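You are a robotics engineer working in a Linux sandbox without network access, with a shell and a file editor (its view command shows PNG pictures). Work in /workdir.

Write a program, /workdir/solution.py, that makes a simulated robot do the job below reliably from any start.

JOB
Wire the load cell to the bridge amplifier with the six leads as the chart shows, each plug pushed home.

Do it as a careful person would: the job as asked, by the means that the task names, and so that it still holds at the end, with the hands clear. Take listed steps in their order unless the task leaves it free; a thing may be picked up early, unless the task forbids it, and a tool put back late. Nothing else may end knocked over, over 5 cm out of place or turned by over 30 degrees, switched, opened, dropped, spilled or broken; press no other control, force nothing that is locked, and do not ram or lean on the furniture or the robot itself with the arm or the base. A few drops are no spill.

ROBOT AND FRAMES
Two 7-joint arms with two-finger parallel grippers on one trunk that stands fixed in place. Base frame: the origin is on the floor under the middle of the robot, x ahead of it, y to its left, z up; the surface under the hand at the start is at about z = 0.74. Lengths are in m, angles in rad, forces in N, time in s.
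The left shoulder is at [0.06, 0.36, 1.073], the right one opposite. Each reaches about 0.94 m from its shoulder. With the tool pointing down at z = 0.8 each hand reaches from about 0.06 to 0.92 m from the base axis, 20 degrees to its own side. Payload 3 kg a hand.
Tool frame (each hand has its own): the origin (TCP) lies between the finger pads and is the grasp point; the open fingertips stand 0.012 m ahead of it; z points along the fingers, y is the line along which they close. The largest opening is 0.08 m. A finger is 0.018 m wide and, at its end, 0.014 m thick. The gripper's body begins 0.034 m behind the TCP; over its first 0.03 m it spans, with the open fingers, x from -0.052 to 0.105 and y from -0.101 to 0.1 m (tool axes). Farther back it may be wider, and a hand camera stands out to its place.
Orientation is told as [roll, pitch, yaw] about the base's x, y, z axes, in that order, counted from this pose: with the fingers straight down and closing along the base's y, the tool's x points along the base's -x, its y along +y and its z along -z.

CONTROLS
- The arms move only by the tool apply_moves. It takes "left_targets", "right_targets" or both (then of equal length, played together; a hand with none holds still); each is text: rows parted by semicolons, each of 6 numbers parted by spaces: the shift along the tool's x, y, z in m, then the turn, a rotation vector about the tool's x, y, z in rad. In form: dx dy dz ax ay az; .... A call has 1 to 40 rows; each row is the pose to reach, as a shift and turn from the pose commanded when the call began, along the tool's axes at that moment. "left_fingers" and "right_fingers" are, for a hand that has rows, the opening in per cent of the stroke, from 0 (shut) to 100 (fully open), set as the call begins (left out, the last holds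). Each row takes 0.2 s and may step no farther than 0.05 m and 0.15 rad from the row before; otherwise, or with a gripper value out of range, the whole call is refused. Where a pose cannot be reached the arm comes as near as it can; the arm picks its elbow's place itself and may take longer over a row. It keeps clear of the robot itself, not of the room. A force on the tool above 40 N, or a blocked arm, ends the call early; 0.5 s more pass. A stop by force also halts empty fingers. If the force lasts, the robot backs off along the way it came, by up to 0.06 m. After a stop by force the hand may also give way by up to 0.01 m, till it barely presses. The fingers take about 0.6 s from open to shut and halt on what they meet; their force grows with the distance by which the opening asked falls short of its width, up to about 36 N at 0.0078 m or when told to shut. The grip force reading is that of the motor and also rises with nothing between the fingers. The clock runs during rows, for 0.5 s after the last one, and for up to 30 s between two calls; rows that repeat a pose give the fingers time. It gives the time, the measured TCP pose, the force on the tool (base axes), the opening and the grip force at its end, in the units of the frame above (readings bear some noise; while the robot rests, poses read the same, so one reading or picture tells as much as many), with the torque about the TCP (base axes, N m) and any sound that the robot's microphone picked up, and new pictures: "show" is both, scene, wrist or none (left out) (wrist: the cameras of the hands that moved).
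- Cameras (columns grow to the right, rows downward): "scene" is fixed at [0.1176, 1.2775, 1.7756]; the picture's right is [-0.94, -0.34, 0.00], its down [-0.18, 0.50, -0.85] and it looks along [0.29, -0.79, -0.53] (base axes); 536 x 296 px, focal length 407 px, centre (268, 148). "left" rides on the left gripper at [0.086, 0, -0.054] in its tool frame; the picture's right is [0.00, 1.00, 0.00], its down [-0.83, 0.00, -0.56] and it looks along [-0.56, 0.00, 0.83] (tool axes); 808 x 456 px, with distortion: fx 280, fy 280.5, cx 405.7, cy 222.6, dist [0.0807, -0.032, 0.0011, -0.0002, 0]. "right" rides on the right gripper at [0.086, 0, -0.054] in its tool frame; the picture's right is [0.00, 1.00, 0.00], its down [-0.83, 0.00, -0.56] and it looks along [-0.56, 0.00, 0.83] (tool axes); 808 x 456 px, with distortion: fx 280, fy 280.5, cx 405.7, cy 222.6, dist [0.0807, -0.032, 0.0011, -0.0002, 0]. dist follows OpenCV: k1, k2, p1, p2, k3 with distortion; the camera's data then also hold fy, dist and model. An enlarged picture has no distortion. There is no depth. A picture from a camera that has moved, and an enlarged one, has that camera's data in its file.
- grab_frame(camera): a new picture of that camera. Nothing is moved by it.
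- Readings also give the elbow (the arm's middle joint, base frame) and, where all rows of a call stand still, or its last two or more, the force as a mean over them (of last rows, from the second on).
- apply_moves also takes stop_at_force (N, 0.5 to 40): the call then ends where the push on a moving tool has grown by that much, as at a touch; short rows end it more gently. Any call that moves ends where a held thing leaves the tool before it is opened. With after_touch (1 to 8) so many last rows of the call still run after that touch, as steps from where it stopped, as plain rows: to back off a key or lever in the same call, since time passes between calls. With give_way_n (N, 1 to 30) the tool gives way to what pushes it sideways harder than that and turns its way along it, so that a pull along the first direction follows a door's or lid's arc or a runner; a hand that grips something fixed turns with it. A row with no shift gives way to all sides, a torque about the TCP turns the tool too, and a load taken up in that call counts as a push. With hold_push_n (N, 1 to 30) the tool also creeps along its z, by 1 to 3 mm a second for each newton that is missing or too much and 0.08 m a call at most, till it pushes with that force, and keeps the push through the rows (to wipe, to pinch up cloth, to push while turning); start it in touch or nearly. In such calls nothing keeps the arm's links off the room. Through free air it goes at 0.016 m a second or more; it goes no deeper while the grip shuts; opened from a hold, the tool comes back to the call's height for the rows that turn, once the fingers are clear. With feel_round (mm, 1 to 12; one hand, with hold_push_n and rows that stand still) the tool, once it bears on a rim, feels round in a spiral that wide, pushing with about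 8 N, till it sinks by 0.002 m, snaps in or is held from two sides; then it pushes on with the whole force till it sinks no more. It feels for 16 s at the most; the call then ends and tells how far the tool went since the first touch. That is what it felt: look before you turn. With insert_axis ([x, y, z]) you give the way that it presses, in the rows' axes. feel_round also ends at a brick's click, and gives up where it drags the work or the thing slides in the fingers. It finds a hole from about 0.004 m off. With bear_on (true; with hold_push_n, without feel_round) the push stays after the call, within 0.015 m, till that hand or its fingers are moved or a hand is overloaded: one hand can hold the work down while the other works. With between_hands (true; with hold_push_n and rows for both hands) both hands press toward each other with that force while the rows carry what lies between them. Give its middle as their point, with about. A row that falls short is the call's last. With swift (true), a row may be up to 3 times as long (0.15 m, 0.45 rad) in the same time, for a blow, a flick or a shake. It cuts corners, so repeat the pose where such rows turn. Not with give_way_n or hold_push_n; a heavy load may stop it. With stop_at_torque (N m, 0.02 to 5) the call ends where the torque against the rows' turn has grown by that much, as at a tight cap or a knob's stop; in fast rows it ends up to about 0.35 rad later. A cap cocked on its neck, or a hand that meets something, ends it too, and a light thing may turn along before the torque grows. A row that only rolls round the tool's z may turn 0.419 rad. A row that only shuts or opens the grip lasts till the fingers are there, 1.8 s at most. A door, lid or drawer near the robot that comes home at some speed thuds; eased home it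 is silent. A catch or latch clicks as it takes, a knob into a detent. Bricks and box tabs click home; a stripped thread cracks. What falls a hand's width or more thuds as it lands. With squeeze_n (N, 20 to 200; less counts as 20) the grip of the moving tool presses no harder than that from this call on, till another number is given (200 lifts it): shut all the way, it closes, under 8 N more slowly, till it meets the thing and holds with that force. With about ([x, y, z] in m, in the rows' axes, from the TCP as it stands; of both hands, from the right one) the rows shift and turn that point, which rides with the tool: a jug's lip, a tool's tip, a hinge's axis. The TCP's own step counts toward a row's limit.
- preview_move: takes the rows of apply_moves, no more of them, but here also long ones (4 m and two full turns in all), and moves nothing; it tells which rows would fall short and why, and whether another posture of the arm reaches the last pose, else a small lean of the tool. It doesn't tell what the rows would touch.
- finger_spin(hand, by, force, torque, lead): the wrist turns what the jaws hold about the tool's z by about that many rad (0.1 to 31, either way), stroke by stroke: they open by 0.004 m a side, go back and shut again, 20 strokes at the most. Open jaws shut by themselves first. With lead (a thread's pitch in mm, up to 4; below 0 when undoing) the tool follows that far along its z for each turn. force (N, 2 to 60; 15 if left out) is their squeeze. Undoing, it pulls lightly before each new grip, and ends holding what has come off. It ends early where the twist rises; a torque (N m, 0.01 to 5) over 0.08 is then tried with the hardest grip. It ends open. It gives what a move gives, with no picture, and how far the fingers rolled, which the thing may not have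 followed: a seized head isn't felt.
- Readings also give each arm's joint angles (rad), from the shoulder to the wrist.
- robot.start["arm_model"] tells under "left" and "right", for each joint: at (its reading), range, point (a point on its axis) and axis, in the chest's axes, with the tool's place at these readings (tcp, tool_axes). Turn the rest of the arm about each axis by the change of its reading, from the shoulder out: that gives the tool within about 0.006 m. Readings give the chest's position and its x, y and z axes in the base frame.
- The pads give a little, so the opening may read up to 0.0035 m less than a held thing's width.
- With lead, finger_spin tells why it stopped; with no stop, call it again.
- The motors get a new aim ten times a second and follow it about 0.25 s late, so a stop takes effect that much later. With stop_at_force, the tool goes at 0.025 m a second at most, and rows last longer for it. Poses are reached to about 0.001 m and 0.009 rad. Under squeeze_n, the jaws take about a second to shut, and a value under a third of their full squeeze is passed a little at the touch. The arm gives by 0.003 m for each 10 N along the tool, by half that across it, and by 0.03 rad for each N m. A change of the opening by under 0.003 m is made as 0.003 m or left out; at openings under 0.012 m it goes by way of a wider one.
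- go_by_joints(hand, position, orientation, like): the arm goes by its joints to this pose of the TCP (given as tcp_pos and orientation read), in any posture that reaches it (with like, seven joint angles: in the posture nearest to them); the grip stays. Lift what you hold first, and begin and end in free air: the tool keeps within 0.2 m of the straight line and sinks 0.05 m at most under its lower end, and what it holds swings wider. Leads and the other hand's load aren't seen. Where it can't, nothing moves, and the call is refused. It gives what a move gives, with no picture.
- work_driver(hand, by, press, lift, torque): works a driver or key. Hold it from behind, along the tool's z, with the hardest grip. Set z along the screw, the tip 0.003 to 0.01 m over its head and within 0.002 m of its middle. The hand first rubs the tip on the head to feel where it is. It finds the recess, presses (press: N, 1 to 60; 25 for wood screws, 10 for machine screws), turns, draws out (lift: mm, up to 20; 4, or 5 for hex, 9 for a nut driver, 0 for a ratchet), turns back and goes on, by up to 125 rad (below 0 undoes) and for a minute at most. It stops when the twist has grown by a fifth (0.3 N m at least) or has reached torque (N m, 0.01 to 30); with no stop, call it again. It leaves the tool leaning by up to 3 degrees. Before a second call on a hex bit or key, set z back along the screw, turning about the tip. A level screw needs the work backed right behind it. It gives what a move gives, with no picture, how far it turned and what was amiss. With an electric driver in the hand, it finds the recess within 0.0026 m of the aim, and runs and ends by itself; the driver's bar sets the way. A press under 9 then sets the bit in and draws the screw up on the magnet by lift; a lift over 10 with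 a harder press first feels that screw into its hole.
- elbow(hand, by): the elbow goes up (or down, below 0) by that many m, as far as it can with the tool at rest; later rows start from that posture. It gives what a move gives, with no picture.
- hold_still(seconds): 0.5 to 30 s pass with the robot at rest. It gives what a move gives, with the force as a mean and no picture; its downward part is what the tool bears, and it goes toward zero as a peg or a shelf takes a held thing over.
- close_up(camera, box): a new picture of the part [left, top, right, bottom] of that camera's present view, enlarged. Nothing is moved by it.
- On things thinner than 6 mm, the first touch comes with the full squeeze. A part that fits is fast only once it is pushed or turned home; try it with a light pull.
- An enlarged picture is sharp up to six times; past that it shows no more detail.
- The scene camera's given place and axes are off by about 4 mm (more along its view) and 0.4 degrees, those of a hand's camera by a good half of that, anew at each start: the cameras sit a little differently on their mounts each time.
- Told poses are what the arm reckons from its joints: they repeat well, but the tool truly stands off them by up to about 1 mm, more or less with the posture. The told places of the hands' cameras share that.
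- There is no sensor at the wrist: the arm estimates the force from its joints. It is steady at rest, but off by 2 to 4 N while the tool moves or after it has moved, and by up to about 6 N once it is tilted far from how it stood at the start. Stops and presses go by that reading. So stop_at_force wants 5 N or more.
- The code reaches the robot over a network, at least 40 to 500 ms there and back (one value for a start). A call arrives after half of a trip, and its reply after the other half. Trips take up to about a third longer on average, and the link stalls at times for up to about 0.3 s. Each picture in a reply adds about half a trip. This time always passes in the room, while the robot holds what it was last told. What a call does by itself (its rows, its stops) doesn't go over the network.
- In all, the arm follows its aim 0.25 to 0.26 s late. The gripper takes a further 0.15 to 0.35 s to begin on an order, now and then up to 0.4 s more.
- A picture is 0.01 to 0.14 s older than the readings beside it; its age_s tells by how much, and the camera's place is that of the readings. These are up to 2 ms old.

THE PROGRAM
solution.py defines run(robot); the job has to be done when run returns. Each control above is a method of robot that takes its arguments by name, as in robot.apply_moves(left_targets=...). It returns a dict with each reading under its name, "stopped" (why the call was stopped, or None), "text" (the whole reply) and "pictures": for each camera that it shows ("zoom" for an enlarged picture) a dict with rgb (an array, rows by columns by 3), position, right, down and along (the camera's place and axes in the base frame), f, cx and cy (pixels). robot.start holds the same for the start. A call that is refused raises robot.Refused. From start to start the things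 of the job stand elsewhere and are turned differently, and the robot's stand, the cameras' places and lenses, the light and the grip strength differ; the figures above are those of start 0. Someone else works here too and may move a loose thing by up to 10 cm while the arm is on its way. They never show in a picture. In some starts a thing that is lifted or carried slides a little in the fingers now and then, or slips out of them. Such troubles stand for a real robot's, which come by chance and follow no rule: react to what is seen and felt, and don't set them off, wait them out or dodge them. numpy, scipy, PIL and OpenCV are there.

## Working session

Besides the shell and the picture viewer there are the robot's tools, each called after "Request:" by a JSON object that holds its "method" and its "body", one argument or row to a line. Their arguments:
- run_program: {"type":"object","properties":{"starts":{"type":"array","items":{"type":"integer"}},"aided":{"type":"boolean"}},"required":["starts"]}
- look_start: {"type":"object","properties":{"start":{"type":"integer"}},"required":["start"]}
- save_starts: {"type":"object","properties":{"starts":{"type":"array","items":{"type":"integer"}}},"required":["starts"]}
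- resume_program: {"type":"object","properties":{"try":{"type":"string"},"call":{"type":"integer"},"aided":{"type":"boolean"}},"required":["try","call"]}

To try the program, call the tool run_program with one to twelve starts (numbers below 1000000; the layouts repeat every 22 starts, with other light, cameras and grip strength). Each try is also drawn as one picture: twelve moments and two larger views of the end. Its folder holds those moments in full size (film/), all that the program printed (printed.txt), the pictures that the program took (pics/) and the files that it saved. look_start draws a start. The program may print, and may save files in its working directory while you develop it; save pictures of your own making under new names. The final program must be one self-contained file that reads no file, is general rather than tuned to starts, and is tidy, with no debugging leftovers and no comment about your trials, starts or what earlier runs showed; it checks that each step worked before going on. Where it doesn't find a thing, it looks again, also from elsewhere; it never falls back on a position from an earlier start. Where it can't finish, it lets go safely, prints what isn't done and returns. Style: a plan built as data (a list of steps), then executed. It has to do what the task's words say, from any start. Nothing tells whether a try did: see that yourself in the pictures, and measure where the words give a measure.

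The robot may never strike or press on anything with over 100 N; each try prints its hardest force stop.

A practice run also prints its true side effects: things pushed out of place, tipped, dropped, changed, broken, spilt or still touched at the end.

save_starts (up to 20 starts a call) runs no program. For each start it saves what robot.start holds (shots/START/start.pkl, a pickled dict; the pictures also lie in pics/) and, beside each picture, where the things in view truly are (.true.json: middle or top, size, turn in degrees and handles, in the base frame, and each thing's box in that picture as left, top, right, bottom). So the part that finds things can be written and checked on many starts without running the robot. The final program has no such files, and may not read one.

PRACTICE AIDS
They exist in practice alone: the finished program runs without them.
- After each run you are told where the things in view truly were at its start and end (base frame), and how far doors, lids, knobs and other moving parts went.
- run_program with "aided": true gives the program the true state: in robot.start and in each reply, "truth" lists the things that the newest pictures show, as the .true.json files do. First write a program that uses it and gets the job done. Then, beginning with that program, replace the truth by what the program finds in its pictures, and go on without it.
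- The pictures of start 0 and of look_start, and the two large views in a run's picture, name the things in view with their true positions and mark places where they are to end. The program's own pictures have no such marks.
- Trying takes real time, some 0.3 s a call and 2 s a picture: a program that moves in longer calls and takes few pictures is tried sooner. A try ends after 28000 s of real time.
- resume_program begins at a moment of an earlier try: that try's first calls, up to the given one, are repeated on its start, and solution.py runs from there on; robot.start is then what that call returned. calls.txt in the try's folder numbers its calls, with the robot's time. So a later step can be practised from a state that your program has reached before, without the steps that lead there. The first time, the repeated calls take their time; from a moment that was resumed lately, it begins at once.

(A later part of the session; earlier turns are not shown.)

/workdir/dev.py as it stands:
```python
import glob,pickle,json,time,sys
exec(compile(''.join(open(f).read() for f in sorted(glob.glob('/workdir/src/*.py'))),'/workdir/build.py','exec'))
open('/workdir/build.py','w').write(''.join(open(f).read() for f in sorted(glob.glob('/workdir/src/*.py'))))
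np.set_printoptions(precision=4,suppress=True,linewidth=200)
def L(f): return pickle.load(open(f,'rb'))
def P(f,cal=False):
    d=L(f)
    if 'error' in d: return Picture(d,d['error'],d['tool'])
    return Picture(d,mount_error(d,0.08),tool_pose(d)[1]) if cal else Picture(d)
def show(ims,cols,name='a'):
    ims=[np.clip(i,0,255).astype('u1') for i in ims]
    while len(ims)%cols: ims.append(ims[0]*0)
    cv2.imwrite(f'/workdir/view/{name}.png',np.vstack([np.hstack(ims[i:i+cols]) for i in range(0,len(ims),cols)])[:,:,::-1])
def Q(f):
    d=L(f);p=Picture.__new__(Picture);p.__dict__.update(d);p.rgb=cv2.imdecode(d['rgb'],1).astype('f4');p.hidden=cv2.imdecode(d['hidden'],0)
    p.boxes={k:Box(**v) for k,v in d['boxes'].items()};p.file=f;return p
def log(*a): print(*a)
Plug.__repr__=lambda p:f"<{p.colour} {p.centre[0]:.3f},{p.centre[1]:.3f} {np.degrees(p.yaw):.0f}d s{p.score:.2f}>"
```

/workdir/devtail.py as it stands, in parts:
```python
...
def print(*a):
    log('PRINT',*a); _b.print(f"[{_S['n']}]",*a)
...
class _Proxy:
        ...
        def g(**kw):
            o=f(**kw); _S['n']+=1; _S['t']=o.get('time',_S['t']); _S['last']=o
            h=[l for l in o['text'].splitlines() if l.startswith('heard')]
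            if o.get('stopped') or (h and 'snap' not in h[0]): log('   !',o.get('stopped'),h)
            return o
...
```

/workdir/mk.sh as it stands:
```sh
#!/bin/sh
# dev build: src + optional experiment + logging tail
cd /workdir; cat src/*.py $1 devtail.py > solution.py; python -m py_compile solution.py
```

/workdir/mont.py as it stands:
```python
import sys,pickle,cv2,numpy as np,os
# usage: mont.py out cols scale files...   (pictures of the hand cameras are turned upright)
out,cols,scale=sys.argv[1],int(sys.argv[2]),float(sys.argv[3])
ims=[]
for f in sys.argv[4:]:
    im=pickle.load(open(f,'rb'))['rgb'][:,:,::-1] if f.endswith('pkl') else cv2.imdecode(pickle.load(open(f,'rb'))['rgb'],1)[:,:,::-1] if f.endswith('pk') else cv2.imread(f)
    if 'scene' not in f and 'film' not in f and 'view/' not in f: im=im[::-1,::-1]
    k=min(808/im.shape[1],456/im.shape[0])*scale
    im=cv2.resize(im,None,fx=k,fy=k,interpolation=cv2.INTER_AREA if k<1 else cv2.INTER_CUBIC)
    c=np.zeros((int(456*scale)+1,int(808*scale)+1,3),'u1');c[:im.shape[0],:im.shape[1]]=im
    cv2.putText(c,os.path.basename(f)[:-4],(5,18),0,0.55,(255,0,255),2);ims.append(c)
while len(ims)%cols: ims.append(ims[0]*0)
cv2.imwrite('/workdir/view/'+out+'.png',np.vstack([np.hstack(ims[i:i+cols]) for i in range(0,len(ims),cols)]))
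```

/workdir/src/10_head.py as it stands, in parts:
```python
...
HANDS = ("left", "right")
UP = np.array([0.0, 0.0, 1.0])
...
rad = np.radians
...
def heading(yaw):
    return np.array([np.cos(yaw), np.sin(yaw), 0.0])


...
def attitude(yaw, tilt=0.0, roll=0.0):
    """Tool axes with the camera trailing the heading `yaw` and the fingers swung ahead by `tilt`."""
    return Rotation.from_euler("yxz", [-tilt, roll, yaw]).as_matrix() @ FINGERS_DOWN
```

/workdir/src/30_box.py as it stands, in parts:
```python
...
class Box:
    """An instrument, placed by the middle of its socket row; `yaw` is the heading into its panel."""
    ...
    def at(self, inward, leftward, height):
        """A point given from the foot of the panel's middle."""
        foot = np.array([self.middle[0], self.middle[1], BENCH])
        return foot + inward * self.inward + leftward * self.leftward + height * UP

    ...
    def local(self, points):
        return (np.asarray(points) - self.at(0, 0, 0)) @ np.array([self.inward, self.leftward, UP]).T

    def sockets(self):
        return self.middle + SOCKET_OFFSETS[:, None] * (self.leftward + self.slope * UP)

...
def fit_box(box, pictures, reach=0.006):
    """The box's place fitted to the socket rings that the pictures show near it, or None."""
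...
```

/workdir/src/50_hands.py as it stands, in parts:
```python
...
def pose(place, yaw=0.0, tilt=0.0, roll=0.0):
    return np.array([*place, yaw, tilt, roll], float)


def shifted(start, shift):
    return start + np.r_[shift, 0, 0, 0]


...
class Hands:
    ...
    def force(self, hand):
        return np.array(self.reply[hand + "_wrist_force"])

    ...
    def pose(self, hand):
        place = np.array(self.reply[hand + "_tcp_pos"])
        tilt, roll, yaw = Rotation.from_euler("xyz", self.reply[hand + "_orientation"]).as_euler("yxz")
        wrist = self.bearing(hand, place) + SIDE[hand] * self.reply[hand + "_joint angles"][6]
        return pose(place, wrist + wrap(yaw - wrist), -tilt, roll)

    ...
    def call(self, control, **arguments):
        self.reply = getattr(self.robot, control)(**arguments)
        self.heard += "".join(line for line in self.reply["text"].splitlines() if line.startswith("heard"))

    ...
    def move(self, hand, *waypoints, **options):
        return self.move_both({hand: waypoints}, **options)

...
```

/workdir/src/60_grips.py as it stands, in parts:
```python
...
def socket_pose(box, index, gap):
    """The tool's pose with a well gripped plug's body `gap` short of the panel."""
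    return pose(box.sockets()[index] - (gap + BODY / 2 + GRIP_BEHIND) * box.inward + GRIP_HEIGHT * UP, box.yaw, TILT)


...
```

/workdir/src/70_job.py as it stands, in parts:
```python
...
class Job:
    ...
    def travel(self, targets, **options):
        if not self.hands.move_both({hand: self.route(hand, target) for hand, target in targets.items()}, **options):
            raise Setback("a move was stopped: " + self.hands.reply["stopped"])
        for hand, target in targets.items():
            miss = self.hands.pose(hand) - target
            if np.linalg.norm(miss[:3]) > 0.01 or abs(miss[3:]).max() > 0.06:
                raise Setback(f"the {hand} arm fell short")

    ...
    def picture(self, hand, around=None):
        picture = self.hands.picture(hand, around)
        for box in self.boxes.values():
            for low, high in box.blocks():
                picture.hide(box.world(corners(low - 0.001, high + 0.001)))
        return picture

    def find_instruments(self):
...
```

```bash
cd /workdir; cut -c1-170 runs/015_start2/log.txt | head -120
```

```text
[15 13s] green [<green 0.618,0.049 100d s0.72>, <green 0.664,0.055 101d s0.72>] [1, 0]
[15 13s] relocate <right 0.680,-0.188 24d/10 cost 2.74 tail 0.25 >
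[20 22s] lay aside [ 0.5795 -0.051   0.746 ] [0.4995 0.131  0.7656 0.414  0.176  0.    ]
[28 38s] green [<green 0.608,-0.049 -70d s0.73>, <green 0.540,-0.049 -32d s0.72>] [2, 2]
[28 38s] direct cell <left 0.606,-0.043 -70d/25 cost 0.00 tail 0.00 >
[35 53s] box [0.0003 0.0005 0.0004] -0.0057
[38 58s]   push 0.008 [0.0103 0.0005 0.0005] [-8.8 -0.9  1.8]  None
[39 60s]    ! stopped in row 6 (left hand): the force on the tool changed by as much as was asked; the commanded pose now lies on the row's line, as far along as the tool
[39 60s]   push 0.002 [0.0056 0.0004 0.0002] [-3.2  0.  -0.1]  stopped in row 6 (left hand): the force on the tool changed by as much as was asked; the commanded pose now
[40 62s] lay aside [ 0.4505 -0.2535  0.746 ] [ 0.4505 -0.2535  0.7569  0.      0.443   0.    ]
[45 74s] PRINT the green plug did not go home
[48 78s] green [<green 0.459,-0.257 -63d s0.79>, <green 0.540,-0.057 22d s0.70>] [2, 2]
[48 78s] direct cell <left 0.457,-0.252 -63d/25 cost 0.00 tail 0.00 >
[55 94s] box [0.0002 0.0001 0.    ] 0.0182
[58 99s]   push 0.008 [0.009  0.0007 0.0001] [-6.5 -2.   1.8]  None
[59 101s]   push 0.002 [0.0065 0.0008 0.0002] [-17.6  -0.7   3.5]  None
[60 102s] lay aside [ 0.563  -0.0795  0.746 ] [ 0.563  -0.0795  0.7569  0.      0.438   0.    ]
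[63 110s]    ! stopped in row 5 (left hand): the force on the tool changed by as much as was asked; the commanded pose now lies on the row's line, as far along as the too
[65 113s] PRINT the green plug did not go home
[74 122s] green [<green 0.502,-0.069 174d s0.45>, <green 0.568,-0.083 -21d s0.45>] [0, 0]
[74 122s] relocate <left 0.440,-0.080 -0d/10 cost 1.82 tail 0.06 >
[79 134s] lay aside [ 0.4505 -0.2535  0.746 ] [ 0.4507 -0.2028  0.7655 -0.0045  0.167   0.    ]
[87 148s] green [<green 0.515,-0.284 -86d s0.77>, <green 0.557,-0.086 37d s0.71>] [0, 2]
[87 148s] relocate <left 0.502,-0.226 -51d/10 cost 1.80 tail 0.06 >
[92 158s] lay aside [ 0.4505 -0.255   0.746 ] [ 0.488  -0.2248  0.7656 -0.892   0.176   0.    ]
[100 171s] green [<green 0.507,-0.280 -93d s0.76>, <green 0.557,-0.086 39d s0.69>] [0, 2]
[100 171s] relocate <left 0.503,-0.228 -58d/10 cost 1.77 tail 0.05 >
[105 182s] lay aside [ 0.4505 -0.2535  0.746 ] [ 0.4865 -0.2311  0.7655 -1.0133  0.169   0.    ]
[113 194s] green [<green 0.501,-0.282 -95d s0.77>, <green 0.558,-0.086 37d s0.69>] [0, 2]
[113 194s] relocate <right 0.502,-0.234 116d/10 cost 1.74 tail 0.05 >
[118 206s] lay aside [ 0.4505 -0.252   0.746 ] [ 0.4156 -0.2689  0.7656  2.0217  0.171   0.    ]
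[126 220s] green [<green 0.427,-0.313 -114d s0.76>, <green 0.554,-0.088 29d s0.72>] [1, 2]
[126 220s] direct amplifier <right 0.549,-0.091 29d/25 cost 0.00 tail 0.00 >
[133 233s] box [ 0.0002 -0.      0.0001] 0.0289
[136 238s]   push 0.008 [ 0.0101 -0.0002  0.0005] [-5.2 -0.8  0.2]  None
[137 240s]   push 0.002 [ 0.005  -0.0001  0.0002] [-13.6  -1.   -0.3]  None
[138 241s] lay aside [ 0.563 -0.072  0.746] [ 0.563  -0.072   0.7569  0.      0.44    0.    ]
[143 251s] PRINT the green plug did not go home
[146 254s] white [<white 0.664,-0.240 92d s0.84>, <white 0.618,-0.243 93d s0.84>] [0, 1]
[146 254s] relocate <right 0.667,-0.285 92d/10 cost 1.73 tail 0.05 >
[151 265s] lay aside [0.4505 0.1245 0.746 ] [0.4144 0.1234 0.7656 1.602  0.175  0.    ]
[162 284s] white [<white 0.603,-0.227 -87d s0.83>, <white 0.411,0.164 94d s0.75>] [0, 1]
[162 284s] relocate <left 0.590,-0.115 -67d/10 cost 2.07 tail 0.11 >
[167 294s] lay aside [0.4505 0.1245 0.746 ] [ 0.5345  0.1602  0.7656 -1.1686  0.182   0.    ]
[178 312s] white [<white 0.475,0.090 -171d s0.74>, <white 0.401,0.149 -173d s0.70>] [2, 2]
[178 312s] direct cell <left 0.481,0.091 -171d/25 cost 0.00 tail 0.00 >
[185 332s] box [-0.0003 -0.0001  0.0001] -0.2107
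[188 337s]   push 0.008 [ 0.009   0.0004 -0.    ] [-2.8  0.   1.2]  None
[189 338s]   push 0.002 [0.0035 0.0003 0.0005] [-8.6  1.3  1.6]  None
[190 340s]   push 0 [0.0004 0.0001 0.0003] [-11.8   1.5   1.1] heard: snap None
[195 345s] white [<white 0.703,0.121 2d s0.57>] [0]
[195 345s] relocate <left 0.635,0.120 -6d/10 cost 1.84 tail 0.07 >
[201 355s] PRINT the fingers did not close on the white lead alone
[204 358s] white [<white 0.702,0.121 3d s0.57>] [0]
[204 358s] relocate <left 0.635,0.120 -4d/10 cost 1.84 tail 0.07 >
[210 368s] PRINT the fingers did not close on the white lead alone
[213 371s] white [<white 0.703,0.120 2d s0.59>] [0]
[213 371s] relocate <left 0.635,0.120 -6d/10 cost 1.84 tail 0.07 >
[219 381s] PRINT the fingers did not close on the white lead alone
[222 384s] red [<red 0.684,0.328 99d s0.70>, <red 0.638,0.327 96d s0.62>] [0, 0]
[222 384s] relocate <left 0.684,0.328 -81d/25 cost 1.00 tail 0.00 back>
[227 396s] lay aside [0.458  0.1245 0.746 ] [ 0.458   0.1245  0.7569 -3.1416  0.433   0.    ]
[230 405s]    ! stopped in row 6 (left hand): the force on the tool changed by as much as was asked; the commanded pose now lies on the row's line, as far along as the to
[235 414s] red [<red 0.457,0.112 17d s0.69>, <red 0.619,0.345 61d s0.63>] [2, 1]
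[235 414s] direct cell <left 0.451,0.110 17d/25 cost 0.00 tail 0.00 >
[242 427s] box [ 0.0001 -0.0001  0.    ] 0.2591
[245 432s]    ! stopped in row 8 (left hand): the force on the tool changed by as much as was asked; the commanded pose now lies on the row's line, as far along as the to
[245 432s]   push 0.008 [0.0114 0.0006 0.    ] [-2.4 -0.2 -0.8]  stopped in row 8 (left hand): the force on the tool changed by as much as was asked; the commanded pose n
[246 434s] lay aside [ 0.5615 -0.0915  0.746 ] [ 0.5615 -0.0915  0.7569  0.      0.44    0.    ]
[251 445s] PRINT the red plug did not go home
[254 448s] red [<red 0.567,-0.096 33d s0.70>, <red 0.621,0.243 73d s0.70>] [0, 0]
[254 448s] relocate <left 0.571,-0.001 -47d/10 cost 2.60 tail 0.22 >
[259 458s] lay aside [ 0.5615 -0.09    0.746 ] [ 0.4332 -0.2096  0.7656 -0.8201  0.171   0.    ]
[267 473s] red [<red 0.499,-0.051 -23d s0.73>, <red 0.576,-0.109 133d s0.73>] [0, 1]
[267 473s] relocate <left 0.437,-0.052 -131d/10 cost 1.84 tail 0.07 >
[272 485s] lay aside [ 0.5615 -0.09    0.746 ] [ 0.6024 -0.1255  0.7656 -2.2852  0.173   0.    ]
[278 496s] PRINT the left arm fell short
[279 497s] PRINT the left arm fell short
[280 498s] PRINT the left arm fell short
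[281 499s] PRINT the left arm fell short
[282 500s] PRINT the left arm fell short
[283 500s] PRINT the left arm fell short
[284 501s] PRINT the left arm fell short
[285 502s] PRINT the left arm fell short
[286 503s] PRINT the left arm fell short
[287 504s] PRINT the left arm fell short
[288 505s] PRINT the left arm fell short
[288 505s] PRINT 1 seated
[288 505s] real 769.9154 cpu 23.3553
```

```bash
cd /workdir && cat > /tmp/p.py <<'E'
from dev import *
for f in sorted(glob.glob('runs/015_start2/*insert*z.pk')):
    p=Q(f);h=heading(p.pose[3]);l=heading(p.pose[3]+np.pi/2)
    for t in p.truth:
        d=np.array(t['centre'])-p.pose[:3]
        if 'plug' in t['name'] and np.linalg.norm(d)<0.03: print(f[-22:],t['name'],t['centre'],np.array([d@h,d@l,d[2]]),t.get('tilt'),p.opening,p.pose,[b.middle for b in p.boxes.values()])
E
python /tmp/p.py; python mont.py a 3 0.7 runs/015_start2/*insert*z.pk runs/015_start2/p0035*.pk; grep '!' runs/015_start2/log.txt | head -2
```

```text
rt2/p0037_insert_lz.pk green plug [0.695, 0.167, 0.78] [ 0.0113 -0.0005 -0.0089] 90 0.0109 [0.6837 0.1668 0.7889 0.0601 0.438  0.0045] [array([0.7253, 0.1505, 0.7795]), array([ 0.7513, -0.1173,  0.7796])]
rt2/p0057_insert_lz.pk green plug [0.695, 0.168, 0.779] [ 0.0122  0.0001 -0.0101] 89 0.0108 [0.6828 0.1673 0.7891 0.0521 0.431  0.0045] [array([0.7255, 0.1506, 0.7795]), array([ 0.7513, -0.1173,  0.7796])]
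rt2/p0135_insert_rz.pk green plug [0.721, -0.172, 0.78] [ 0.011   0.0001 -0.0092] 90 0.0109 [ 0.71   -0.172   0.7892 -0.0078  0.436  -0.0018] [array([0.7255, 0.1506, 0.7795]), array([ 0.7515, -0.1173,  0.7797])]
rt2/p0187_insert_lz.pk white plug [0.695, 0.13, 0.78] [ 0.0093 -0.0007 -0.0101] 90 0.011 [ 0.6857  0.1302  0.7901  0.0503  0.437  -0.0036] [array([0.7253, 0.1505, 0.7796]), array([ 0.7515, -0.1173,  0.7797])]
rt2/p0244_insert_lz.pk red plug [0.688, 0.241, 0.782] [ 0.009   0.0002 -0.0065] 72 0.0108 [ 0.679   0.2403  0.7885  0.0552  0.435  -0.0018] [array([0.7254, 0.1504, 0.7797]), array([ 0.7515, -0.1173,  0.7797])]
[39 60s]    ! stopped in row 6 (left hand): the force on the tool changed by as much as was asked; the commanded pose now lies on the row's line, as far along as the tool got []
[63 110s]    ! stopped in row 5 (left hand): the force on the tool changed by as much as was asked; the commanded pose now lies on the row's line, as far along as the tool got []
```

View /workdir/view/a.png

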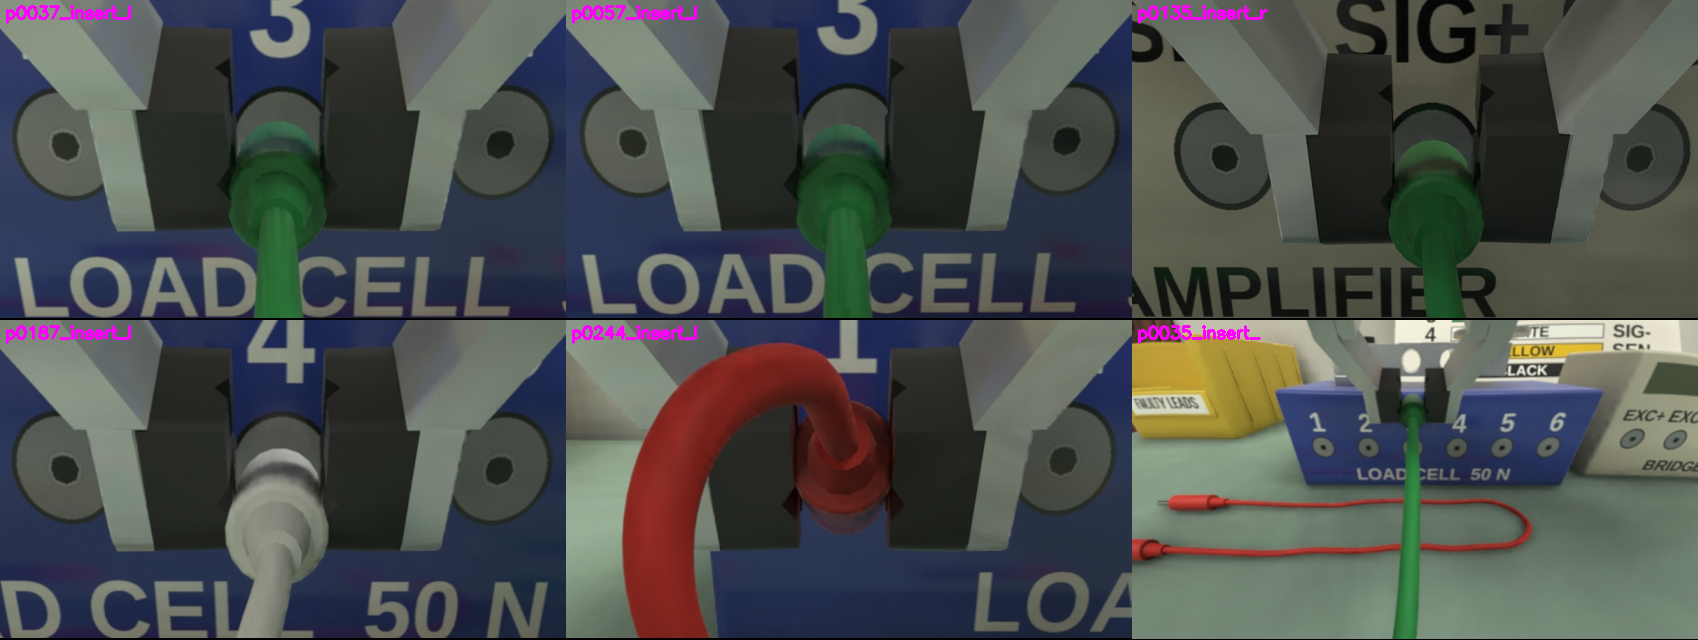

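```bash
cd /workdir && sed -n '133,136p' runs/015_start2/calls.txt && cat > devres.py <<'E'
def revive(robot,folder,call):
    """dev: rebuild the Job of an earlier try from its newest picture before that call"""
    import glob,pickle,json,re
    f=[g for g in sorted(glob.glob(f'/workdir/runs/{folder}/p0*.pk')+glob.glob(f'/workdir/runs/{folder}/p1*.pk')) if int(g.split('/')[-1][1:5])<=call+1][-1]
    d=pickle.load(open(f,'rb'))
    s0=pickle.load(open('/workdir/shots/0/start.pkl','rb'))
    pics={}
    for h in HANDS:
        pics[h]=json.load(open(f'/workdir/runs/{folder}/pics/000_{h}.json'));pics[h]['rgb']=cv2.imread(f'/workdir/runs/{folder}/pics/000_{h}.png')[:,:,::-1]
    now=robot.start if 'left_tcp_pos' in robot.start else robot.hold_still(seconds=0.5)
    robot.start={**s0,'pictures':pics}
    _S['n']=call
    job=Job(robot);job.hands.reply=now
    job.boxes={k:Box(**v) for k,v in d['boxes'].items()};job.seated=set(d['seated'])
    return job
E
cat devres.py > t_exp.py; cat >> t_exp.py <<'E'
def run(robot):
    job=revive(robot,'015_start2',134);H=job.hands;box=job.boxes['amplifier']
    R=attitude(*H.pose('right')[3:]);p0=socket_pose(box,4,0)
    for i,step in enumerate([0.006,0.002,0.002,0.002]+[0.001]*16):
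        d=' '.join('%.5f'%v for v in np.r_[R.T@box.inward*step,0,0,0])
        H.call('apply_moves',right_targets=';'.join([d]*3))
        b=fit_box(box,[H.picture('right')]) if i%3==0 and i>8 else None
        print(((p0-H.pose('right'))[:3]*1000).round(1),H.reply['right_mean force'],H.heard,b and ((b.sockets()[4]-box.sockets()[4])*1000).round(1))
E
./mk.sh t_exp.py
```

```text
133 233.2 s grab_frame
134 235.2 s apply_moves
135 235.3 s close_up
136 237.7 s apply_moves
```

Request:
{"method": "resume_program", "body": {
  "try": "015_start2",
  "call": 134
}}

```text
start 2: the program ran to its end; ended at 262 s after 24 calls; force stops 0; side effects: lc green lead b is still touched; picture: runs/016_start2/film.png
truly, at the start (base frame, m): red lead middle [0.674, 0.193, 0.742]; red plug middle [0.64, 0.331, 0.746], turned 26.0 degrees; red plug middle [0.686, 0.335, 0.746], turned -179.0 degrees; blue lead middle [0.546, -0.29, 0.742]; blue plug middle [0.544, -0.149, 0.746], turned 10.0 degrees; blue plug middle [0.589, -0.155, 0.746], turned 168.0 degrees; green lead middle [0.663, -0.084, 0.742]; green plug middle [0.62, 0.051, 0.746], turned -176.0 degrees; green plug middle [0.666, 0.058, 0.746], turned -177.0 degrees; white lead middle [0.651, -0.378, 0.742]; white plug middle [0.619, -0.24, 0.746], turned 180.0 degrees; white plug middle [0.665, -0.237, 0.746], turned 178.0 degrees; yellow lead middle [0.505, 0.222, 0.742]; yellow plug middle [0.437, 0.347, 0.746], turned -173.0 degrees; yellow plug middle [0.481, 0.362, 0.746], turned 25.0 degrees; black lead middle [0.481, -0.077, 0.742]
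truly, at the end (base frame, m): red lead middle [0.674, 0.193, 0.742]; red plug middle [0.64, 0.331, 0.746], turned 26.0 degrees; red plug middle [0.686, 0.335, 0.746], turned -179.0 degrees; blue lead middle [0.547, -0.29, 0.742]; blue plug middle [0.544, -0.149, 0.746], turned 171.0 degrees; blue plug middle [0.589, -0.155, 0.746], turned 165.0 degrees; green lead middle [0.563, -0.201, 0.754]; green plug middle [0.437, -0.313, 0.746], turned 103.0 degrees; green plug middle [0.741, -0.173, 0.78], turned 73.0 degrees; white lead middle [0.651, -0.378, 0.742]; white plug middle [0.619, -0.24, 0.746], turned 180.0 degrees; white plug middle [0.665, -0.237, 0.746], turned 178.0 degrees; yellow lead middle [0.504, 0.222, 0.742]; yellow plug middle [0.437, 0.347, 0.746], turned -173.0 degrees; yellow plug middle [0.481, 0.362, 0.746], turned 29.0 degrees; black lead middle [0.48, -0.077, 0.742]
[135] [13.4  0.4  0.7] [-2.12, 0.64, -1.73]  None
[136] [12.1  0.1  0.4] [-2.15, 1.62, -1.79]  None
[137] [11.1 -0.2  0.4] [-4.36, 0.64, -1.55]  None
[138] [ 9.9 -0.2  0.7] [-7.34, 0.46, -1.33]  None
[139] [ 9.4 -0.2  0.9] [-9.48, 0.15, -0.84]  None
[140] [ 8.5 -0.4  0.5] [-7.56, -0.31, -2.37]  None
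[141] [ 6.8 -0.4  0.9] [-7.55, 0.18, -1.17]  None
[142] [ 6.6 -0.3  0.6] [-9.41, 0.09, -2.27]  None
[143] [ 6.4 -0.3  0.7] [-10.84, -0.67, -0.66]  None
[145] [ 6.1 -0.2  0.5] [-12.94, -0.16, -1.83]  [-0.5 -0.3  0.2]
[146] [ 5.6 -0.2  0.6] [-15.75, -0.01, 0.34]  None
[147] [ 5.1 -0.3  0.6] [-16.98, -1.39, -0.48]  None
[149] [ 4.4 -0.3  0.8] [-19.19, -0.89, 0.51]  [-0.2  0.   0.3]
[150] [ 4.4 -0.3  0.8] [-20.3, -0.75, -0.32]  None
[151] [ 4.  -0.4  0.8] [-21.43, -0.64, -0.42]  None
[153] [ 1.1 -0.3  0.8] [-18.24, -0.76, -1.32] heard: snap [ 0.  -0.1  0.1]
[154] [ 0.2 -0.3  0.9] [-17.97, -1.09, -1.25] heard: snap None
[155] [ 0.  -0.3  0.9] [-19.4, -1.34, -0.67] heard: snap None
[157] [ 0.  -0.3  0.8] [-22.48, -1.31, 0.0] heard: snap [ 0.2 -0.2  0. ]
[158] [-0.8  0.1  0.7] [-22.89, -2.44, 1.42] heard: snap None
```

```bash
cd /workdir && cat devres.py > t_exp.py; cat >> t_exp.py <<'E'
def run(robot):
    job=revive(robot,'015_start2',134);H=job.hands;box=job.boxes['amplifier']
    def nudge(*steps,**kw):
        R=attitude(*H.pose('right')[3:])
        H.call('apply_moves',right_targets=';'.join(' '.join('%.5f'%v for v in np.r_[R.T@box.inward*s,0,0,0]) for s in steps),**kw)
    def say(k,pic=False):
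        b=fit_box(box,[H.picture('right')],0.01) if pic else None
        print(((socket_pose(box,k,0)-H.pose('right'))[:3]*1000).round(1),H.force('right'),H.heard,H.reply['stopped'],b and ((b.sockets()[k]-box.sockets()[k])*1000).round(1));H.heard=''
        return b
    k=5
    H.move('right',socket_pose(box,k,0.021),speed=0.05);H.move('right',socket_pose(box,k,0.013),speed=0.01);say(k)
    for s in [0.003]*6: nudge(s/3,2*s/3,s);say(k)
    box=say(k,1) or box
    for over in (0.003,0.007,0.011):
        H.move('right',socket_pose(box,k,0.016),speed=0.01);say(k)
        H.move('right',socket_pose(box,k,0.013),speed=0.01);box=say(k,1) or box
        nudge(0.013+over);box=say(k,1) or box
E
./mk.sh t_exp.py
```

```text
(no output)
```

Request:
{"method": "resume_program", "body": {
  "try": "015_start2",
  "call": 134
}}

```text
start 2: the program ran to its end; ended at 259 s after 24 calls; force stops 3, the hardest at 92 N; side effects: lc green lead b is still touched; picture: runs/017_start2/film.png
truly, at the start (base frame, m): red lead middle [0.674, 0.193, 0.742]; red plug middle [0.64, 0.331, 0.746], turned 26.0 degrees; red plug middle [0.686, 0.335, 0.746], turned -179.0 degrees; blue lead middle [0.546, -0.29, 0.742]; blue plug middle [0.544, -0.149, 0.746], turned 10.0 degrees; blue plug middle [0.589, -0.155, 0.746], turned 168.0 degrees; green lead middle [0.663, -0.084, 0.742]; green plug middle [0.62, 0.051, 0.746], turned -176.0 degrees; green plug middle [0.666, 0.058, 0.746], turned -177.0 degrees; white lead middle [0.651, -0.378, 0.742]; white plug middle [0.619, -0.24, 0.746], turned 180.0 degrees; white plug middle [0.665, -0.237, 0.746], turned 178.0 degrees; yellow lead middle [0.505, 0.222, 0.742]; yellow plug middle [0.437, 0.347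, 0.746], turned -173.0 degrees; yellow plug middle [0.481, 0.362, 0.746], turned 25.0 degrees; black lead middle [0.481, -0.077, 0.742]
truly, at the end (base frame, m): red lead middle [0.674, 0.193, 0.742]; red plug middle [0.64, 0.331, 0.746], turned 26.0 degrees; red plug middle [0.686, 0.335, 0.746], turned -179.0 degrees; blue lead middle [0.547, -0.29, 0.742]; blue plug middle [0.545, -0.149, 0.746], turned 172.0 degrees; blue plug middle [0.589, -0.155, 0.746], turned 165.0 degrees; green lead middle [0.582, -0.221, 0.757]; green plug middle [0.438, -0.313, 0.746], turned 98.0 degrees; green plug middle [0.763, -0.21, 0.78], turned 92.0 degrees; white lead middle [0.651, -0.378, 0.742]; white plug middle [0.619, -0.24, 0.746], turned 180.0 degrees; white plug middle [0.665, -0.237, 0.746], turned 178.0 degrees; yellow lead middle [0.504, 0.222, 0.742]; yellow plug middle [0.437, 0.347, 0.746], turned -173.0 degrees; yellow plug middle [0.481, 0.362, 0.746], turned 29.0 degrees; black lead middle [0.48, -0.077, 0.742]
[136] [13.2  0.3 -0.2] [-2.8 -0.4 -2.9]  None None
[137] [10.7 -0.  -0.3] [-5.3  0.  -2.4]  None None
[138] [ 8.5 -0.5 -0. ] [-7.2 -0.8 -1.7]  None None
[139] [ 6.6 -0.3 -0.1] [-10.   -0.8  -1.6]  None None
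[140] [ 5.4 -0.5 -0. ] [-15.5   0.1   0.1]  None None
[141] [2.9 0.1 0.4] [-18.5  -0.7  -0.6]  None None
[142] [0.4 0.3 0.3] [-17.6  -2.   -0.5]  None None
[143] [0.4 0.3 0.3] [-17.6  -2.   -0.5]  None [ 9.7  2.1 -1.5]
[144] [10.4  2.7 -0.8] [-2.6 -3.4 -2.3]  None None
[146] [10.5  2.7 -0.7] [ 3.3 -6.5 -1.7]  None [-7.9 -2.6  1.5]
[148] [-3.7  1.1  0.6] [-4.2 -1.1  0.5] heard: snap stopped in row 1 (right hand): the force on the tool passed its limit at 40 N (the readings are from after the stop); the commanded pose is now the measured one [14.4  4.2 -2.3]
[149] [12.6  4.4 -1.4] [10.1 -2.1  0.9]  None None
[151] [12.9  3.8 -1.1] [ 6.2 -9.6  3.4]  None [-3.9 -0.3  0.5]
[153] [-2.5  4.2 -0.2] [-1.5 -2.8 -0.1]  stopped in row 1 (right hand): the force on the tool passed its limit at 52 N (the readings are from after the stop); the commanded pose is now the measured one [13.6  1.4 -0.5]
[154] [12.6  4.9 -1.1] [ 7.3 -8.5 -0.4]  None None
[156] [12.7  4.8 -1. ] [  6.8 -12.7   1.2]  None [-10.7  -3.9   1.8]
[158] [-11.2   0.6   0.5] [-0.2 -2.7 -1.1]  stopped in row 1 (right hand): the force on the tool passed its limit at 92 N (the readings are from after the stop); the commanded pose is now the measured one [-11.3 -10.4   4.5]
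```

```bash
cd /workdir
cat devres.py > t_exp.py; cat >> t_exp.py <<'E'
def run(robot):
    job=revive(robot,'015_start2',134);H=job.hands;box=job.boxes['amplifier']
    def nudge(*steps,**kw):
        R=attitude(*H.pose('right')[3:])
        H.call('apply_moves',right_targets=';'.join(' '.join('%.5f'%v for v in np.r_[R.T@box.inward*s,0,0,0]) for s in steps),**kw)
    def say(k):
        print(((socket_pose(box,k,0)-H.pose('right'))[:3]*1000).round(1),H.force('right'),H.heard,H.reply['stopped'])
    k=5
    H.move('right',socket_pose(box,k,0.021),speed=0.05);H.move('right',socket_pose(box,k,0.005),speed=0.01);say(k)
    for s in (0.005,0.006,0.007,0.008,0.010):
        nudge(s);say(k)
        nudge(-0.001,-0.002);say(k)
        if H.heard: break
E
./mk.sh t_exp.py
```

```text
(no output)
```

Request:
{"method": "resume_program", "body": {
  "try": "015_start2",
  "call": 134
}}

```text
start 2: the program ran to its end; ended at 249 s after 12 calls; force stops 1, the hardest at 46 N; side effects: lc green lead b is still touched; picture: runs/018_start2/film.png
truly, at the start (base frame, m): red lead middle [0.674, 0.193, 0.742]; red plug middle [0.64, 0.331, 0.746], turned 26.0 degrees; red plug middle [0.686, 0.335, 0.746], turned -179.0 degrees; blue lead middle [0.546, -0.29, 0.742]; blue plug middle [0.544, -0.149, 0.746], turned 10.0 degrees; blue plug middle [0.589, -0.155, 0.746], turned 168.0 degrees; green lead middle [0.663, -0.084, 0.742]; green plug middle [0.62, 0.051, 0.746], turned -176.0 degrees; green plug middle [0.666, 0.058, 0.746], turned -177.0 degrees; white lead middle [0.651, -0.378, 0.742]; white plug middle [0.619, -0.24, 0.746], turned 180.0 degrees; white plug middle [0.665, -0.237, 0.746], turned 178.0 degrees; yellow lead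 middle [0.505, 0.222, 0.742]; yellow plug middle [0.437, 0.347, 0.746], turned -173.0 degrees; yellow plug middle [0.481, 0.362, 0.746], turned 25.0 degrees; black lead middle [0.481, -0.077, 0.742]
truly, at the end (base frame, m): red lead middle [0.674, 0.193, 0.742]; red plug middle [0.64, 0.331, 0.746], turned 26.0 degrees; red plug middle [0.686, 0.335, 0.746], turned -179.0 degrees; blue lead middle [0.547, -0.29, 0.742]; blue plug middle [0.545, -0.149, 0.746], turned 171.0 degrees; blue plug middle [0.589, -0.155, 0.746], turned 165.0 degrees; green lead middle [0.572, -0.217, 0.756]; green plug middle [0.438, -0.313, 0.746], turned 101.0 degrees; green plug middle [0.751, -0.213, 0.78], turned 87.0 degrees; white lead middle [0.651, -0.378, 0.742]; white plug middle [0.619, -0.24, 0.746], turned 180.0 degrees; white plug middle [0.665, -0.237, 0.746], turned 178.0 degrees; yellow lead middle [0.504, 0.222, 0.742]; yellow plug middle [0.437, 0.347, 0.746], turned -173.0 degrees; yellow plug middle [0.481, 0.362, 0.746], turned 29.0 degrees; black lead middle [0.48, -0.077, 0.742]
[136] [ 6.7 -0.4  0.2] [-6.8 -0.3 -1.4]  None
[137] [ 5.  -0.3  0.1] [-16.   -0.6   1.5]  None
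[138] [ 5.  -0.3  0.2] [-10.4  -0.8   0.6]  None
[139] [0.9 0.5 0.6] [-14.9  -1.4   0.9]  None
[140] [0.9 0.5 0.7] [-10.   -1.6  -0.2]  None
[141] [-2.9  1.2  1.1] [-17.4  -3.1   0.6]  None
[142] [-2.9  1.2  1.1] [-12.6  -3.1  -1.9]  None
[143] [-10.5   2.5   0.8] [-15.1  -4.4  -1.8]  None
[144] [-10.7   2.6   0.9] [-10.3  -3.1  -2.1]  None
[145] [-14.    3.2   0.7] [-2.4 -1.3 -1.1]  stopped in row 1 (right hand): the force on the tool passed its limit at 46 N (the readings are from after the stop); the commanded pose is now the measured one
[146] [-14.    3.2   0.8] [ 5.3 -1.2 -1.5]  None
```

```bash
cd /workdir && cat devres.py > t_exp.py; cat >> t_exp.py <<'E'
def run(robot):
    job=revive(robot,'015_start2',134);H=job.hands;box=job.boxes['amplifier']
    def nudge(*steps,**kw):
        R=attitude(*H.pose('right')[3:])
        H.call('apply_moves',right_targets=';'.join(' '.join('%.5f'%v for v in np.r_[R.T@box.inward*s,0,0,0]) for s in steps),**kw)
    def say(k,s=''):
        print(s,((socket_pose(box,k,0)-H.pose('right'))*1000).round(1),H.force('right'),H.reply['right_wrist_torque'],H.heard,H.reply['stopped'])
    k=5
    H.move('right',socket_pose(box,k,0.021),speed=0.05);say(k);H.move('right',socket_pose(box,k,0.005),speed=0.01);say(k)
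    for name,axis,amp in (('yaw',UP,1.5),('pitch',box.leftward,2),('roll',box.inward,5),('roll',box.inward,5)):
        while H.force('right')[0]>-11.5 and not H.heard: nudge(0.0005,0.001)
        say(k,'load')
        R=attitude(*H.pose('right')[3:]);about=R.T@(0.027*box.inward-0.0095*UP)
        for seq in ([0.5,1],[-0.5,-1,-1.5,-2],[0.5,1]):
            H.call('apply_moves',right_targets=';'.join(' '.join('%.5f'%v for v in np.r_[0,0,0,R.T@axis*rad(amp)*s]) for s in seq),about=about.tolist());say(k,name)
        if H.heard: break
E
./mk.sh t_exp.py
```

```text
(no output)
```

Request:
{"method": "resume_program", "body": {
  "try": "015_start2",
  "call": 134
}}

```text
start 2: the program ran to its end; ended at 259 s after 19 calls; force stops 0; side effects: lc green lead b is still touched; picture: runs/019_start2/film.png
truly, at the start (base frame, m): red lead middle [0.674, 0.193, 0.742]; red plug middle [0.64, 0.331, 0.746], turned 26.0 degrees; red plug middle [0.686, 0.335, 0.746], turned -179.0 degrees; blue lead middle [0.546, -0.29, 0.742]; blue plug middle [0.544, -0.149, 0.746], turned 10.0 degrees; blue plug middle [0.589, -0.155, 0.746], turned 168.0 degrees; green lead middle [0.663, -0.084, 0.742]; green plug middle [0.62, 0.051, 0.746], turned -176.0 degrees; green plug middle [0.666, 0.058, 0.746], turned -177.0 degrees; white lead middle [0.651, -0.378, 0.742]; white plug middle [0.619, -0.24, 0.746], turned 180.0 degrees; white plug middle [0.665, -0.237, 0.746], turned 178.0 degrees; yellow lead middle [0.505, 0.222, 0.742]; yellow plug middle [0.437, 0.347, 0.746], turned -173.0 degrees; yellow plug middle [0.481, 0.362, 0.746], turned 25.0 degrees; black lead middle [0.481, -0.077, 0.742]
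truly, at the end (base frame, m): red lead middle [0.674, 0.193, 0.742]; red plug middle [0.64, 0.331, 0.746], turned 26.0 degrees; red plug middle [0.686, 0.335, 0.746], turned -179.0 degrees; blue lead middle [0.547, -0.29, 0.742]; blue plug middle [0.544, -0.149, 0.746], turned 162.0 degrees; blue plug middle [0.589, -0.155, 0.746], turned 165.0 degrees; green lead middle [0.561, -0.213, 0.754]; green plug middle [0.437, -0.313, 0.746], turned 102.0 degrees; green plug middle [0.736, -0.21, 0.78], turned 84.0 degrees; white lead middle [0.651, -0.378, 0.742]; white plug middle [0.619, -0.24, 0.746], turned 180.0 degrees; white plug middle [0.665, -0.237, 0.746], turned 178.0 degrees; yellow lead middle [0.504, 0.222, 0.742]; yellow plug middle [0.437, 0.347, 0.746], turned -173.0 degrees; yellow plug middle [0.481, 0.362, 0.746], turned 29.0 degrees; black lead middle [0.48, -0.077, 0.742]
[135]  [21.2  0.2  0.4  4.9 -0.7  1.8] [-1.7  0.1 -0.7] [0.18, -0.18, -0.06]  None
[136]  [ 6.9 -0.4  0.1  5.3  3.3  2.7] [-6.8 -1.3 -1.8] [0.35, -0.01, -0.08]  None
[139] load [ 6.  -0.3 -0.2  5.7  5.3  3.6] [-12.   -1.2  -0.4] [0.41, 0.01, -0.28]  None
[140] yaw [  5.9   0.6   0.1 -26.    3.3   6.4] [-13.3  -0.5  -0.5] [0.25, -0.08, -0.27]  None
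[141] yaw [ 5.5 -1.1  0.2 27.7  1.3  3.6] [-12.5  -0.2  -1.5] [0.32, -0.36, -0.19]  None
[142] yaw [ 5.5 -0.4 -0.   5.   3.3  0. ] [-15.3  -1.1  -0.8] [0.26, -0.29, -0.21]  None
[142] load [ 5.5 -0.4 -0.   5.   3.3  0. ] [-15.3  -1.1  -0.8] [0.26, -0.29, -0.21]  None
[143] pitch [ 5.3 -0.5 -1.2  5.2 43.3  2.8] [-12.7  -1.8  -1.9] [0.45, -0.31, -0.03]  None
[144] pitch [  5.5  -0.1   1.1  -1.9 -28.7  -1.8] [-9.3 -0.2 -2.6] [0.35, -0.15, -0.06]  None
[145] pitch [ 5.3 -0.2  0.1 -2.1  1.3  1.8] [-10.9  -0.9  -1.3] [0.27, -0.15, -0.29]  None
[146] load [ 5.3 -0.2 -0.  -3.7  3.3  2.7] [-13.9  -0.8  -1.2] [0.28, -0.14, -0.27]  None
[147] roll [  4.9   0.5   0.1  -0.7   8.6 -87.4] [-13.2   1.4  -0.5] [-0.01, -0.1, -0.27]  None
[148] roll [ 4.8 -0.8  0.2 -0.1  8.4 91.9] [-12.7   1.6  -0.2] [-0.06, -0.18, -0.32]  None
[149] roll [ 4.6 -0.   0.3 -1.7  7.3  2.7] [-10.   -0.7  -1.9] [0.17, -0.11, -0.17]  None
[150] load [ 4.6 -0.   0.3 -1.7  7.3  2.7] [-13.3  -1.3  -1.4] [0.17, -0.11, -0.18]  None
[151] roll [  4.4   0.5   0.3   3.9   7.9 -79.2] [-13.2  -1.8   0.8] [0.17, 0.19, -0.12]  None
[152] roll [ 4.2 -1.   0.3  5.8  6.5 89.1] [-15.1   0.3  -1.5] [0.11, -0.32, -0.3]  None
[153] roll [ 4.2 -0.   0.1  1.3  6.3  2.7] [-13.7   0.1  -2.1] [0.14, -0.05, -0.26]  None
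```

```bash
cd /workdir; cat devres.py > t_exp.py; cat >> t_exp.py <<'E'
def run(robot):
    job=revive(robot,'015_start2',134);H=job.hands;box=job.boxes['amplifier']
    def nudge(*steps,**kw):
        R=attitude(*H.pose('right')[3:])
        H.call('apply_moves',right_targets=';'.join(' '.join('%.5f'%v for v in np.r_[R.T@box.inward*s,0,0,0]) for s in steps),**kw)
    def say(k,s=''):
        print(s,((socket_pose(box,k,0)-H.pose('right'))[:3]*1000).round(1),H.force('right'),H.heard,(H.reply['stopped'] or '')[50:85])
    k=5
    for n,over in ((3,0.002),(2,0.002),(1,0.001),(1,0.003),(1,0.005)):
        H.move('right',socket_pose(box,k,0.021),speed=0.05);H.move('right',socket_pose(box,k,0.012),speed=0.01);say(k)
        d=(socket_pose(box,k,0.0015)-H.pose('right'))[:3]@box.inward+over
        nudge(*(d*np.arange(1,n+1)/n));say(k,f'n={n} d={d:.4f}')
        if H.heard: break
        H.move('right',socket_pose(box,k,0.021),speed=0.02)
        H.move('right',shifted(socket_pose(box,k,0.04),0.04*UP),speed=0.05)
        b=fit_box(box,[H.picture('right')]);print('moved',(b.sockets()[k]-box.sockets()[k]),[np.array(t['centre'])-H.pose('right')[:3] for t in _S['last']['truth'] if t['name']=='green plug']);box=b
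E
./mk.sh t_exp.py
```

```text
(no output)
```

Request:
{"method": "resume_program", "body": {
  "try": "015_start2",
  "call": 134,
  "aided": true
}}

```text
start 2: the program ran to its end; ended at 275 s after 30 calls; force stops 0; side effects: lc green lead b is still touched; picture: runs/020_start2/film.png
truly, at the start (base frame, m): red lead middle [0.674, 0.193, 0.742]; red plug middle [0.64, 0.331, 0.746], turned 26.0 degrees; red plug middle [0.686, 0.335, 0.746], turned -179.0 degrees; blue lead middle [0.546, -0.29, 0.742]; blue plug middle [0.544, -0.149, 0.746], turned 10.0 degrees; blue plug middle [0.589, -0.155, 0.746], turned 168.0 degrees; green lead middle [0.663, -0.084, 0.742]; green plug middle [0.62, 0.051, 0.746], turned -176.0 degrees; green plug middle [0.666, 0.058, 0.746], turned -177.0 degrees; white lead middle [0.651, -0.378, 0.742]; white plug middle [0.619, -0.24, 0.746], turned 180.0 degrees; white plug middle [0.665, -0.237, 0.746], turned 178.0 degrees; yellow lead middle [0.505, 0.222, 0.742]; yellow plug middle [0.437, 0.347, 0.746], turned -173.0 degrees; yellow plug middle [0.481, 0.362, 0.746], turned 25.0 degrees; black lead middle [0.481, -0.077, 0.742]
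truly, at the end (base frame, m): red lead middle [0.674, 0.193, 0.742]; red plug middle [0.64, 0.331, 0.746], turned 26.0 degrees; red plug middle [0.686, 0.335, 0.746], turned -179.0 degrees; blue lead middle [0.547, -0.29, 0.742]; blue plug middle [0.544, -0.149, 0.746], turned 160.0 degrees; blue plug middle [0.589, -0.155, 0.746], turned 165.0 degrees; green lead middle [0.544, -0.213, 0.766]; green plug middle [0.438, -0.314, 0.746], turned 96.0 degrees; green plug middle [0.699, -0.21, 0.819], turned 111.0 degrees; white lead middle [0.651, -0.378, 0.742]; white plug middle [0.619, -0.24, 0.746], turned 180.0 degrees; white plug middle [0.665, -0.237, 0.746], turned 178.0 degrees; yellow lead middle [0.504, 0.222, 0.742]; yellow plug middle [0.437, 0.347, 0.746], turned -173.0 degrees; yellow plug middle [0.481, 0.362, 0.746], turned 29.0 degrees; black lead middle [0.48, -0.077, 0.742]
[136]  [12.5 -0.3 -0.1] [-2.   0.3 -2.7]  
[137] n=3 d=0.0130 [ 4.7 -0.2 -0. ] [-17.7   0.6   1.3]  
[140] moved [-0.0005 -0.      0.0002] [array([-0.2509, -0.104 , -0.083 ]), array([ 0.0111,  0.    , -0.01  ])]
[142]  [12.1 -0.7 -0.6] [-1.7 -0.6 -3.1]  
[143] n=2 d=0.0126 [ 4.6 -0.4 -0.3] [-16.1  -2.2  -0.4]  
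[146] moved [-0.0002 -0.      0.0003] [array([-0.2507, -0.1036, -0.084 ]), array([ 0.0103, -0.0006, -0.009 ])]
[148]  [11.2 -0.5  0.4] [-1.8 -1.8 -2.4]  
[149] n=1 d=0.0107 [ 4.9 -0.6  0.3] [-13.4  -1.2  -0.8]  
[152] moved [ 0.      0.     -0.0001] [array([-0.2505, -0.1052, -0.0842]), array([ 0.0105, -0.0002, -0.0092])]
[154]  [11.8 -0.5  0.4] [-1.2  1.7 -0.8]  
[155] n=1 d=0.0133 [ 3.9 -0.4  1.1] [-17.5   0.7   1.7]  
[158] moved [ 0.0001 -0.     -0.    ] [array([-0.2507, -0.1046, -0.0832]), array([ 0.0103, -0.0006, -0.0092])]
[160]  [12.1 -0.5  0.2] [-1.  -1.5 -3. ]  
[161] n=1 d=0.0156 [ 2.2 -0.1  1. ] [-15.4  -2.   -1.2]  
[164] moved [-0.0031  0.0007  0.    ] [array([-0.2504, -0.1051, -0.0839]), array([ 0.0106, -0.0011, -0.0099])]
```

```bash
cd /workdir && ls runs/018_start2/film; python - <<'E'
import cv2
a=cv2.imread('/workdir/runs/018_start2/film.png');print(a.shape)
h=a.shape[0]
cv2.imwrite('/workdir/view/a.png',a[int(h*0.55):])
E
```

```text
00_233s.png
01_233s.png
02_233s.png
03_246s.png
04_246s.png
05_246s.png
06_246s.png
07_246s.png
08_246s.png
09_249s.png
10_249s.png
11_249s.png
(1000, 1280, 3)
```

View /workdir/view/a.png

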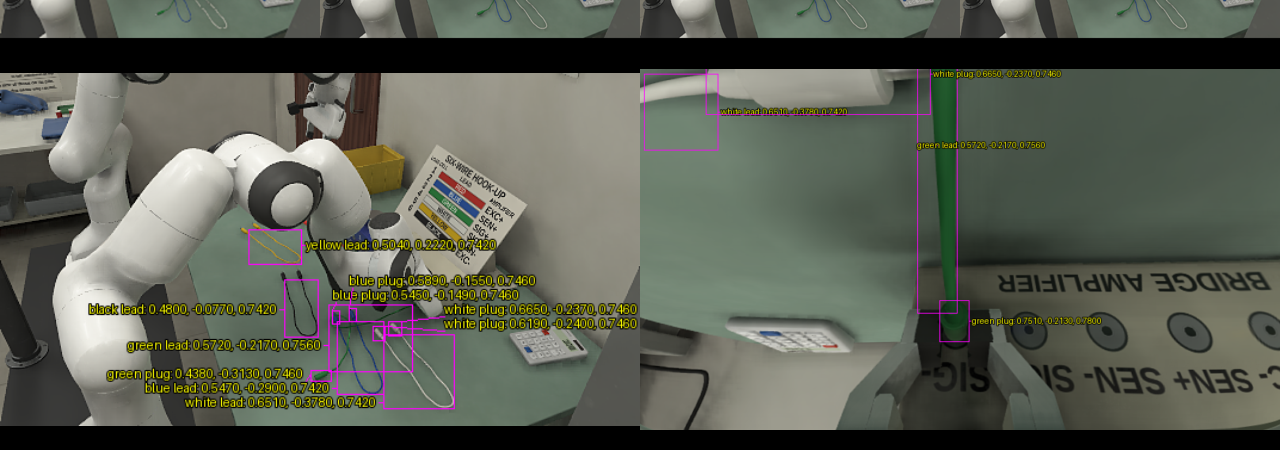

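```bash
cd /workdir; cat > t_exp.py <<'E'
def run(robot):
    job=Job(robot);job.find_instruments();H=job.hands;box=job.boxes['amplifier']
    job.travel({'left':pose([0.5,0.3,1.0])})
    for left,tilt,d in ((0,25,0.018),(0,25,0.024),(0,15,0.024),(0,15,0.030),(0,15,0.036),(0,5,0.024),(-0.0925,15,0.024),(-0.0925,20,0.024),(0.0925,15,0.024)):
        p=lambda z:pose(box.at(-d,left,z),box.yaw,rad(tilt))
        H.move('right',p(0.09),opening=0.012,speed=0.1);H.move('right',p(0.075-(tilt-5)*0.0006),speed=0.1);f=H.force('right')
        H.move('right',p(0.035),speed=0.008,stop_at_force=6)
        q=H.pose('right');R=attitude(*q[3:])
        print(left,tilt,box.local(q[:3]),'edge in tool',(box.at(0,left,0.107)-q[:3])@R,H.force('right')-f,bool(H.reply['stopped']))
        H.move('right',p(0.09),speed=0.1)
E
./mk.sh t_exp.py
```

```text
(no output)
```

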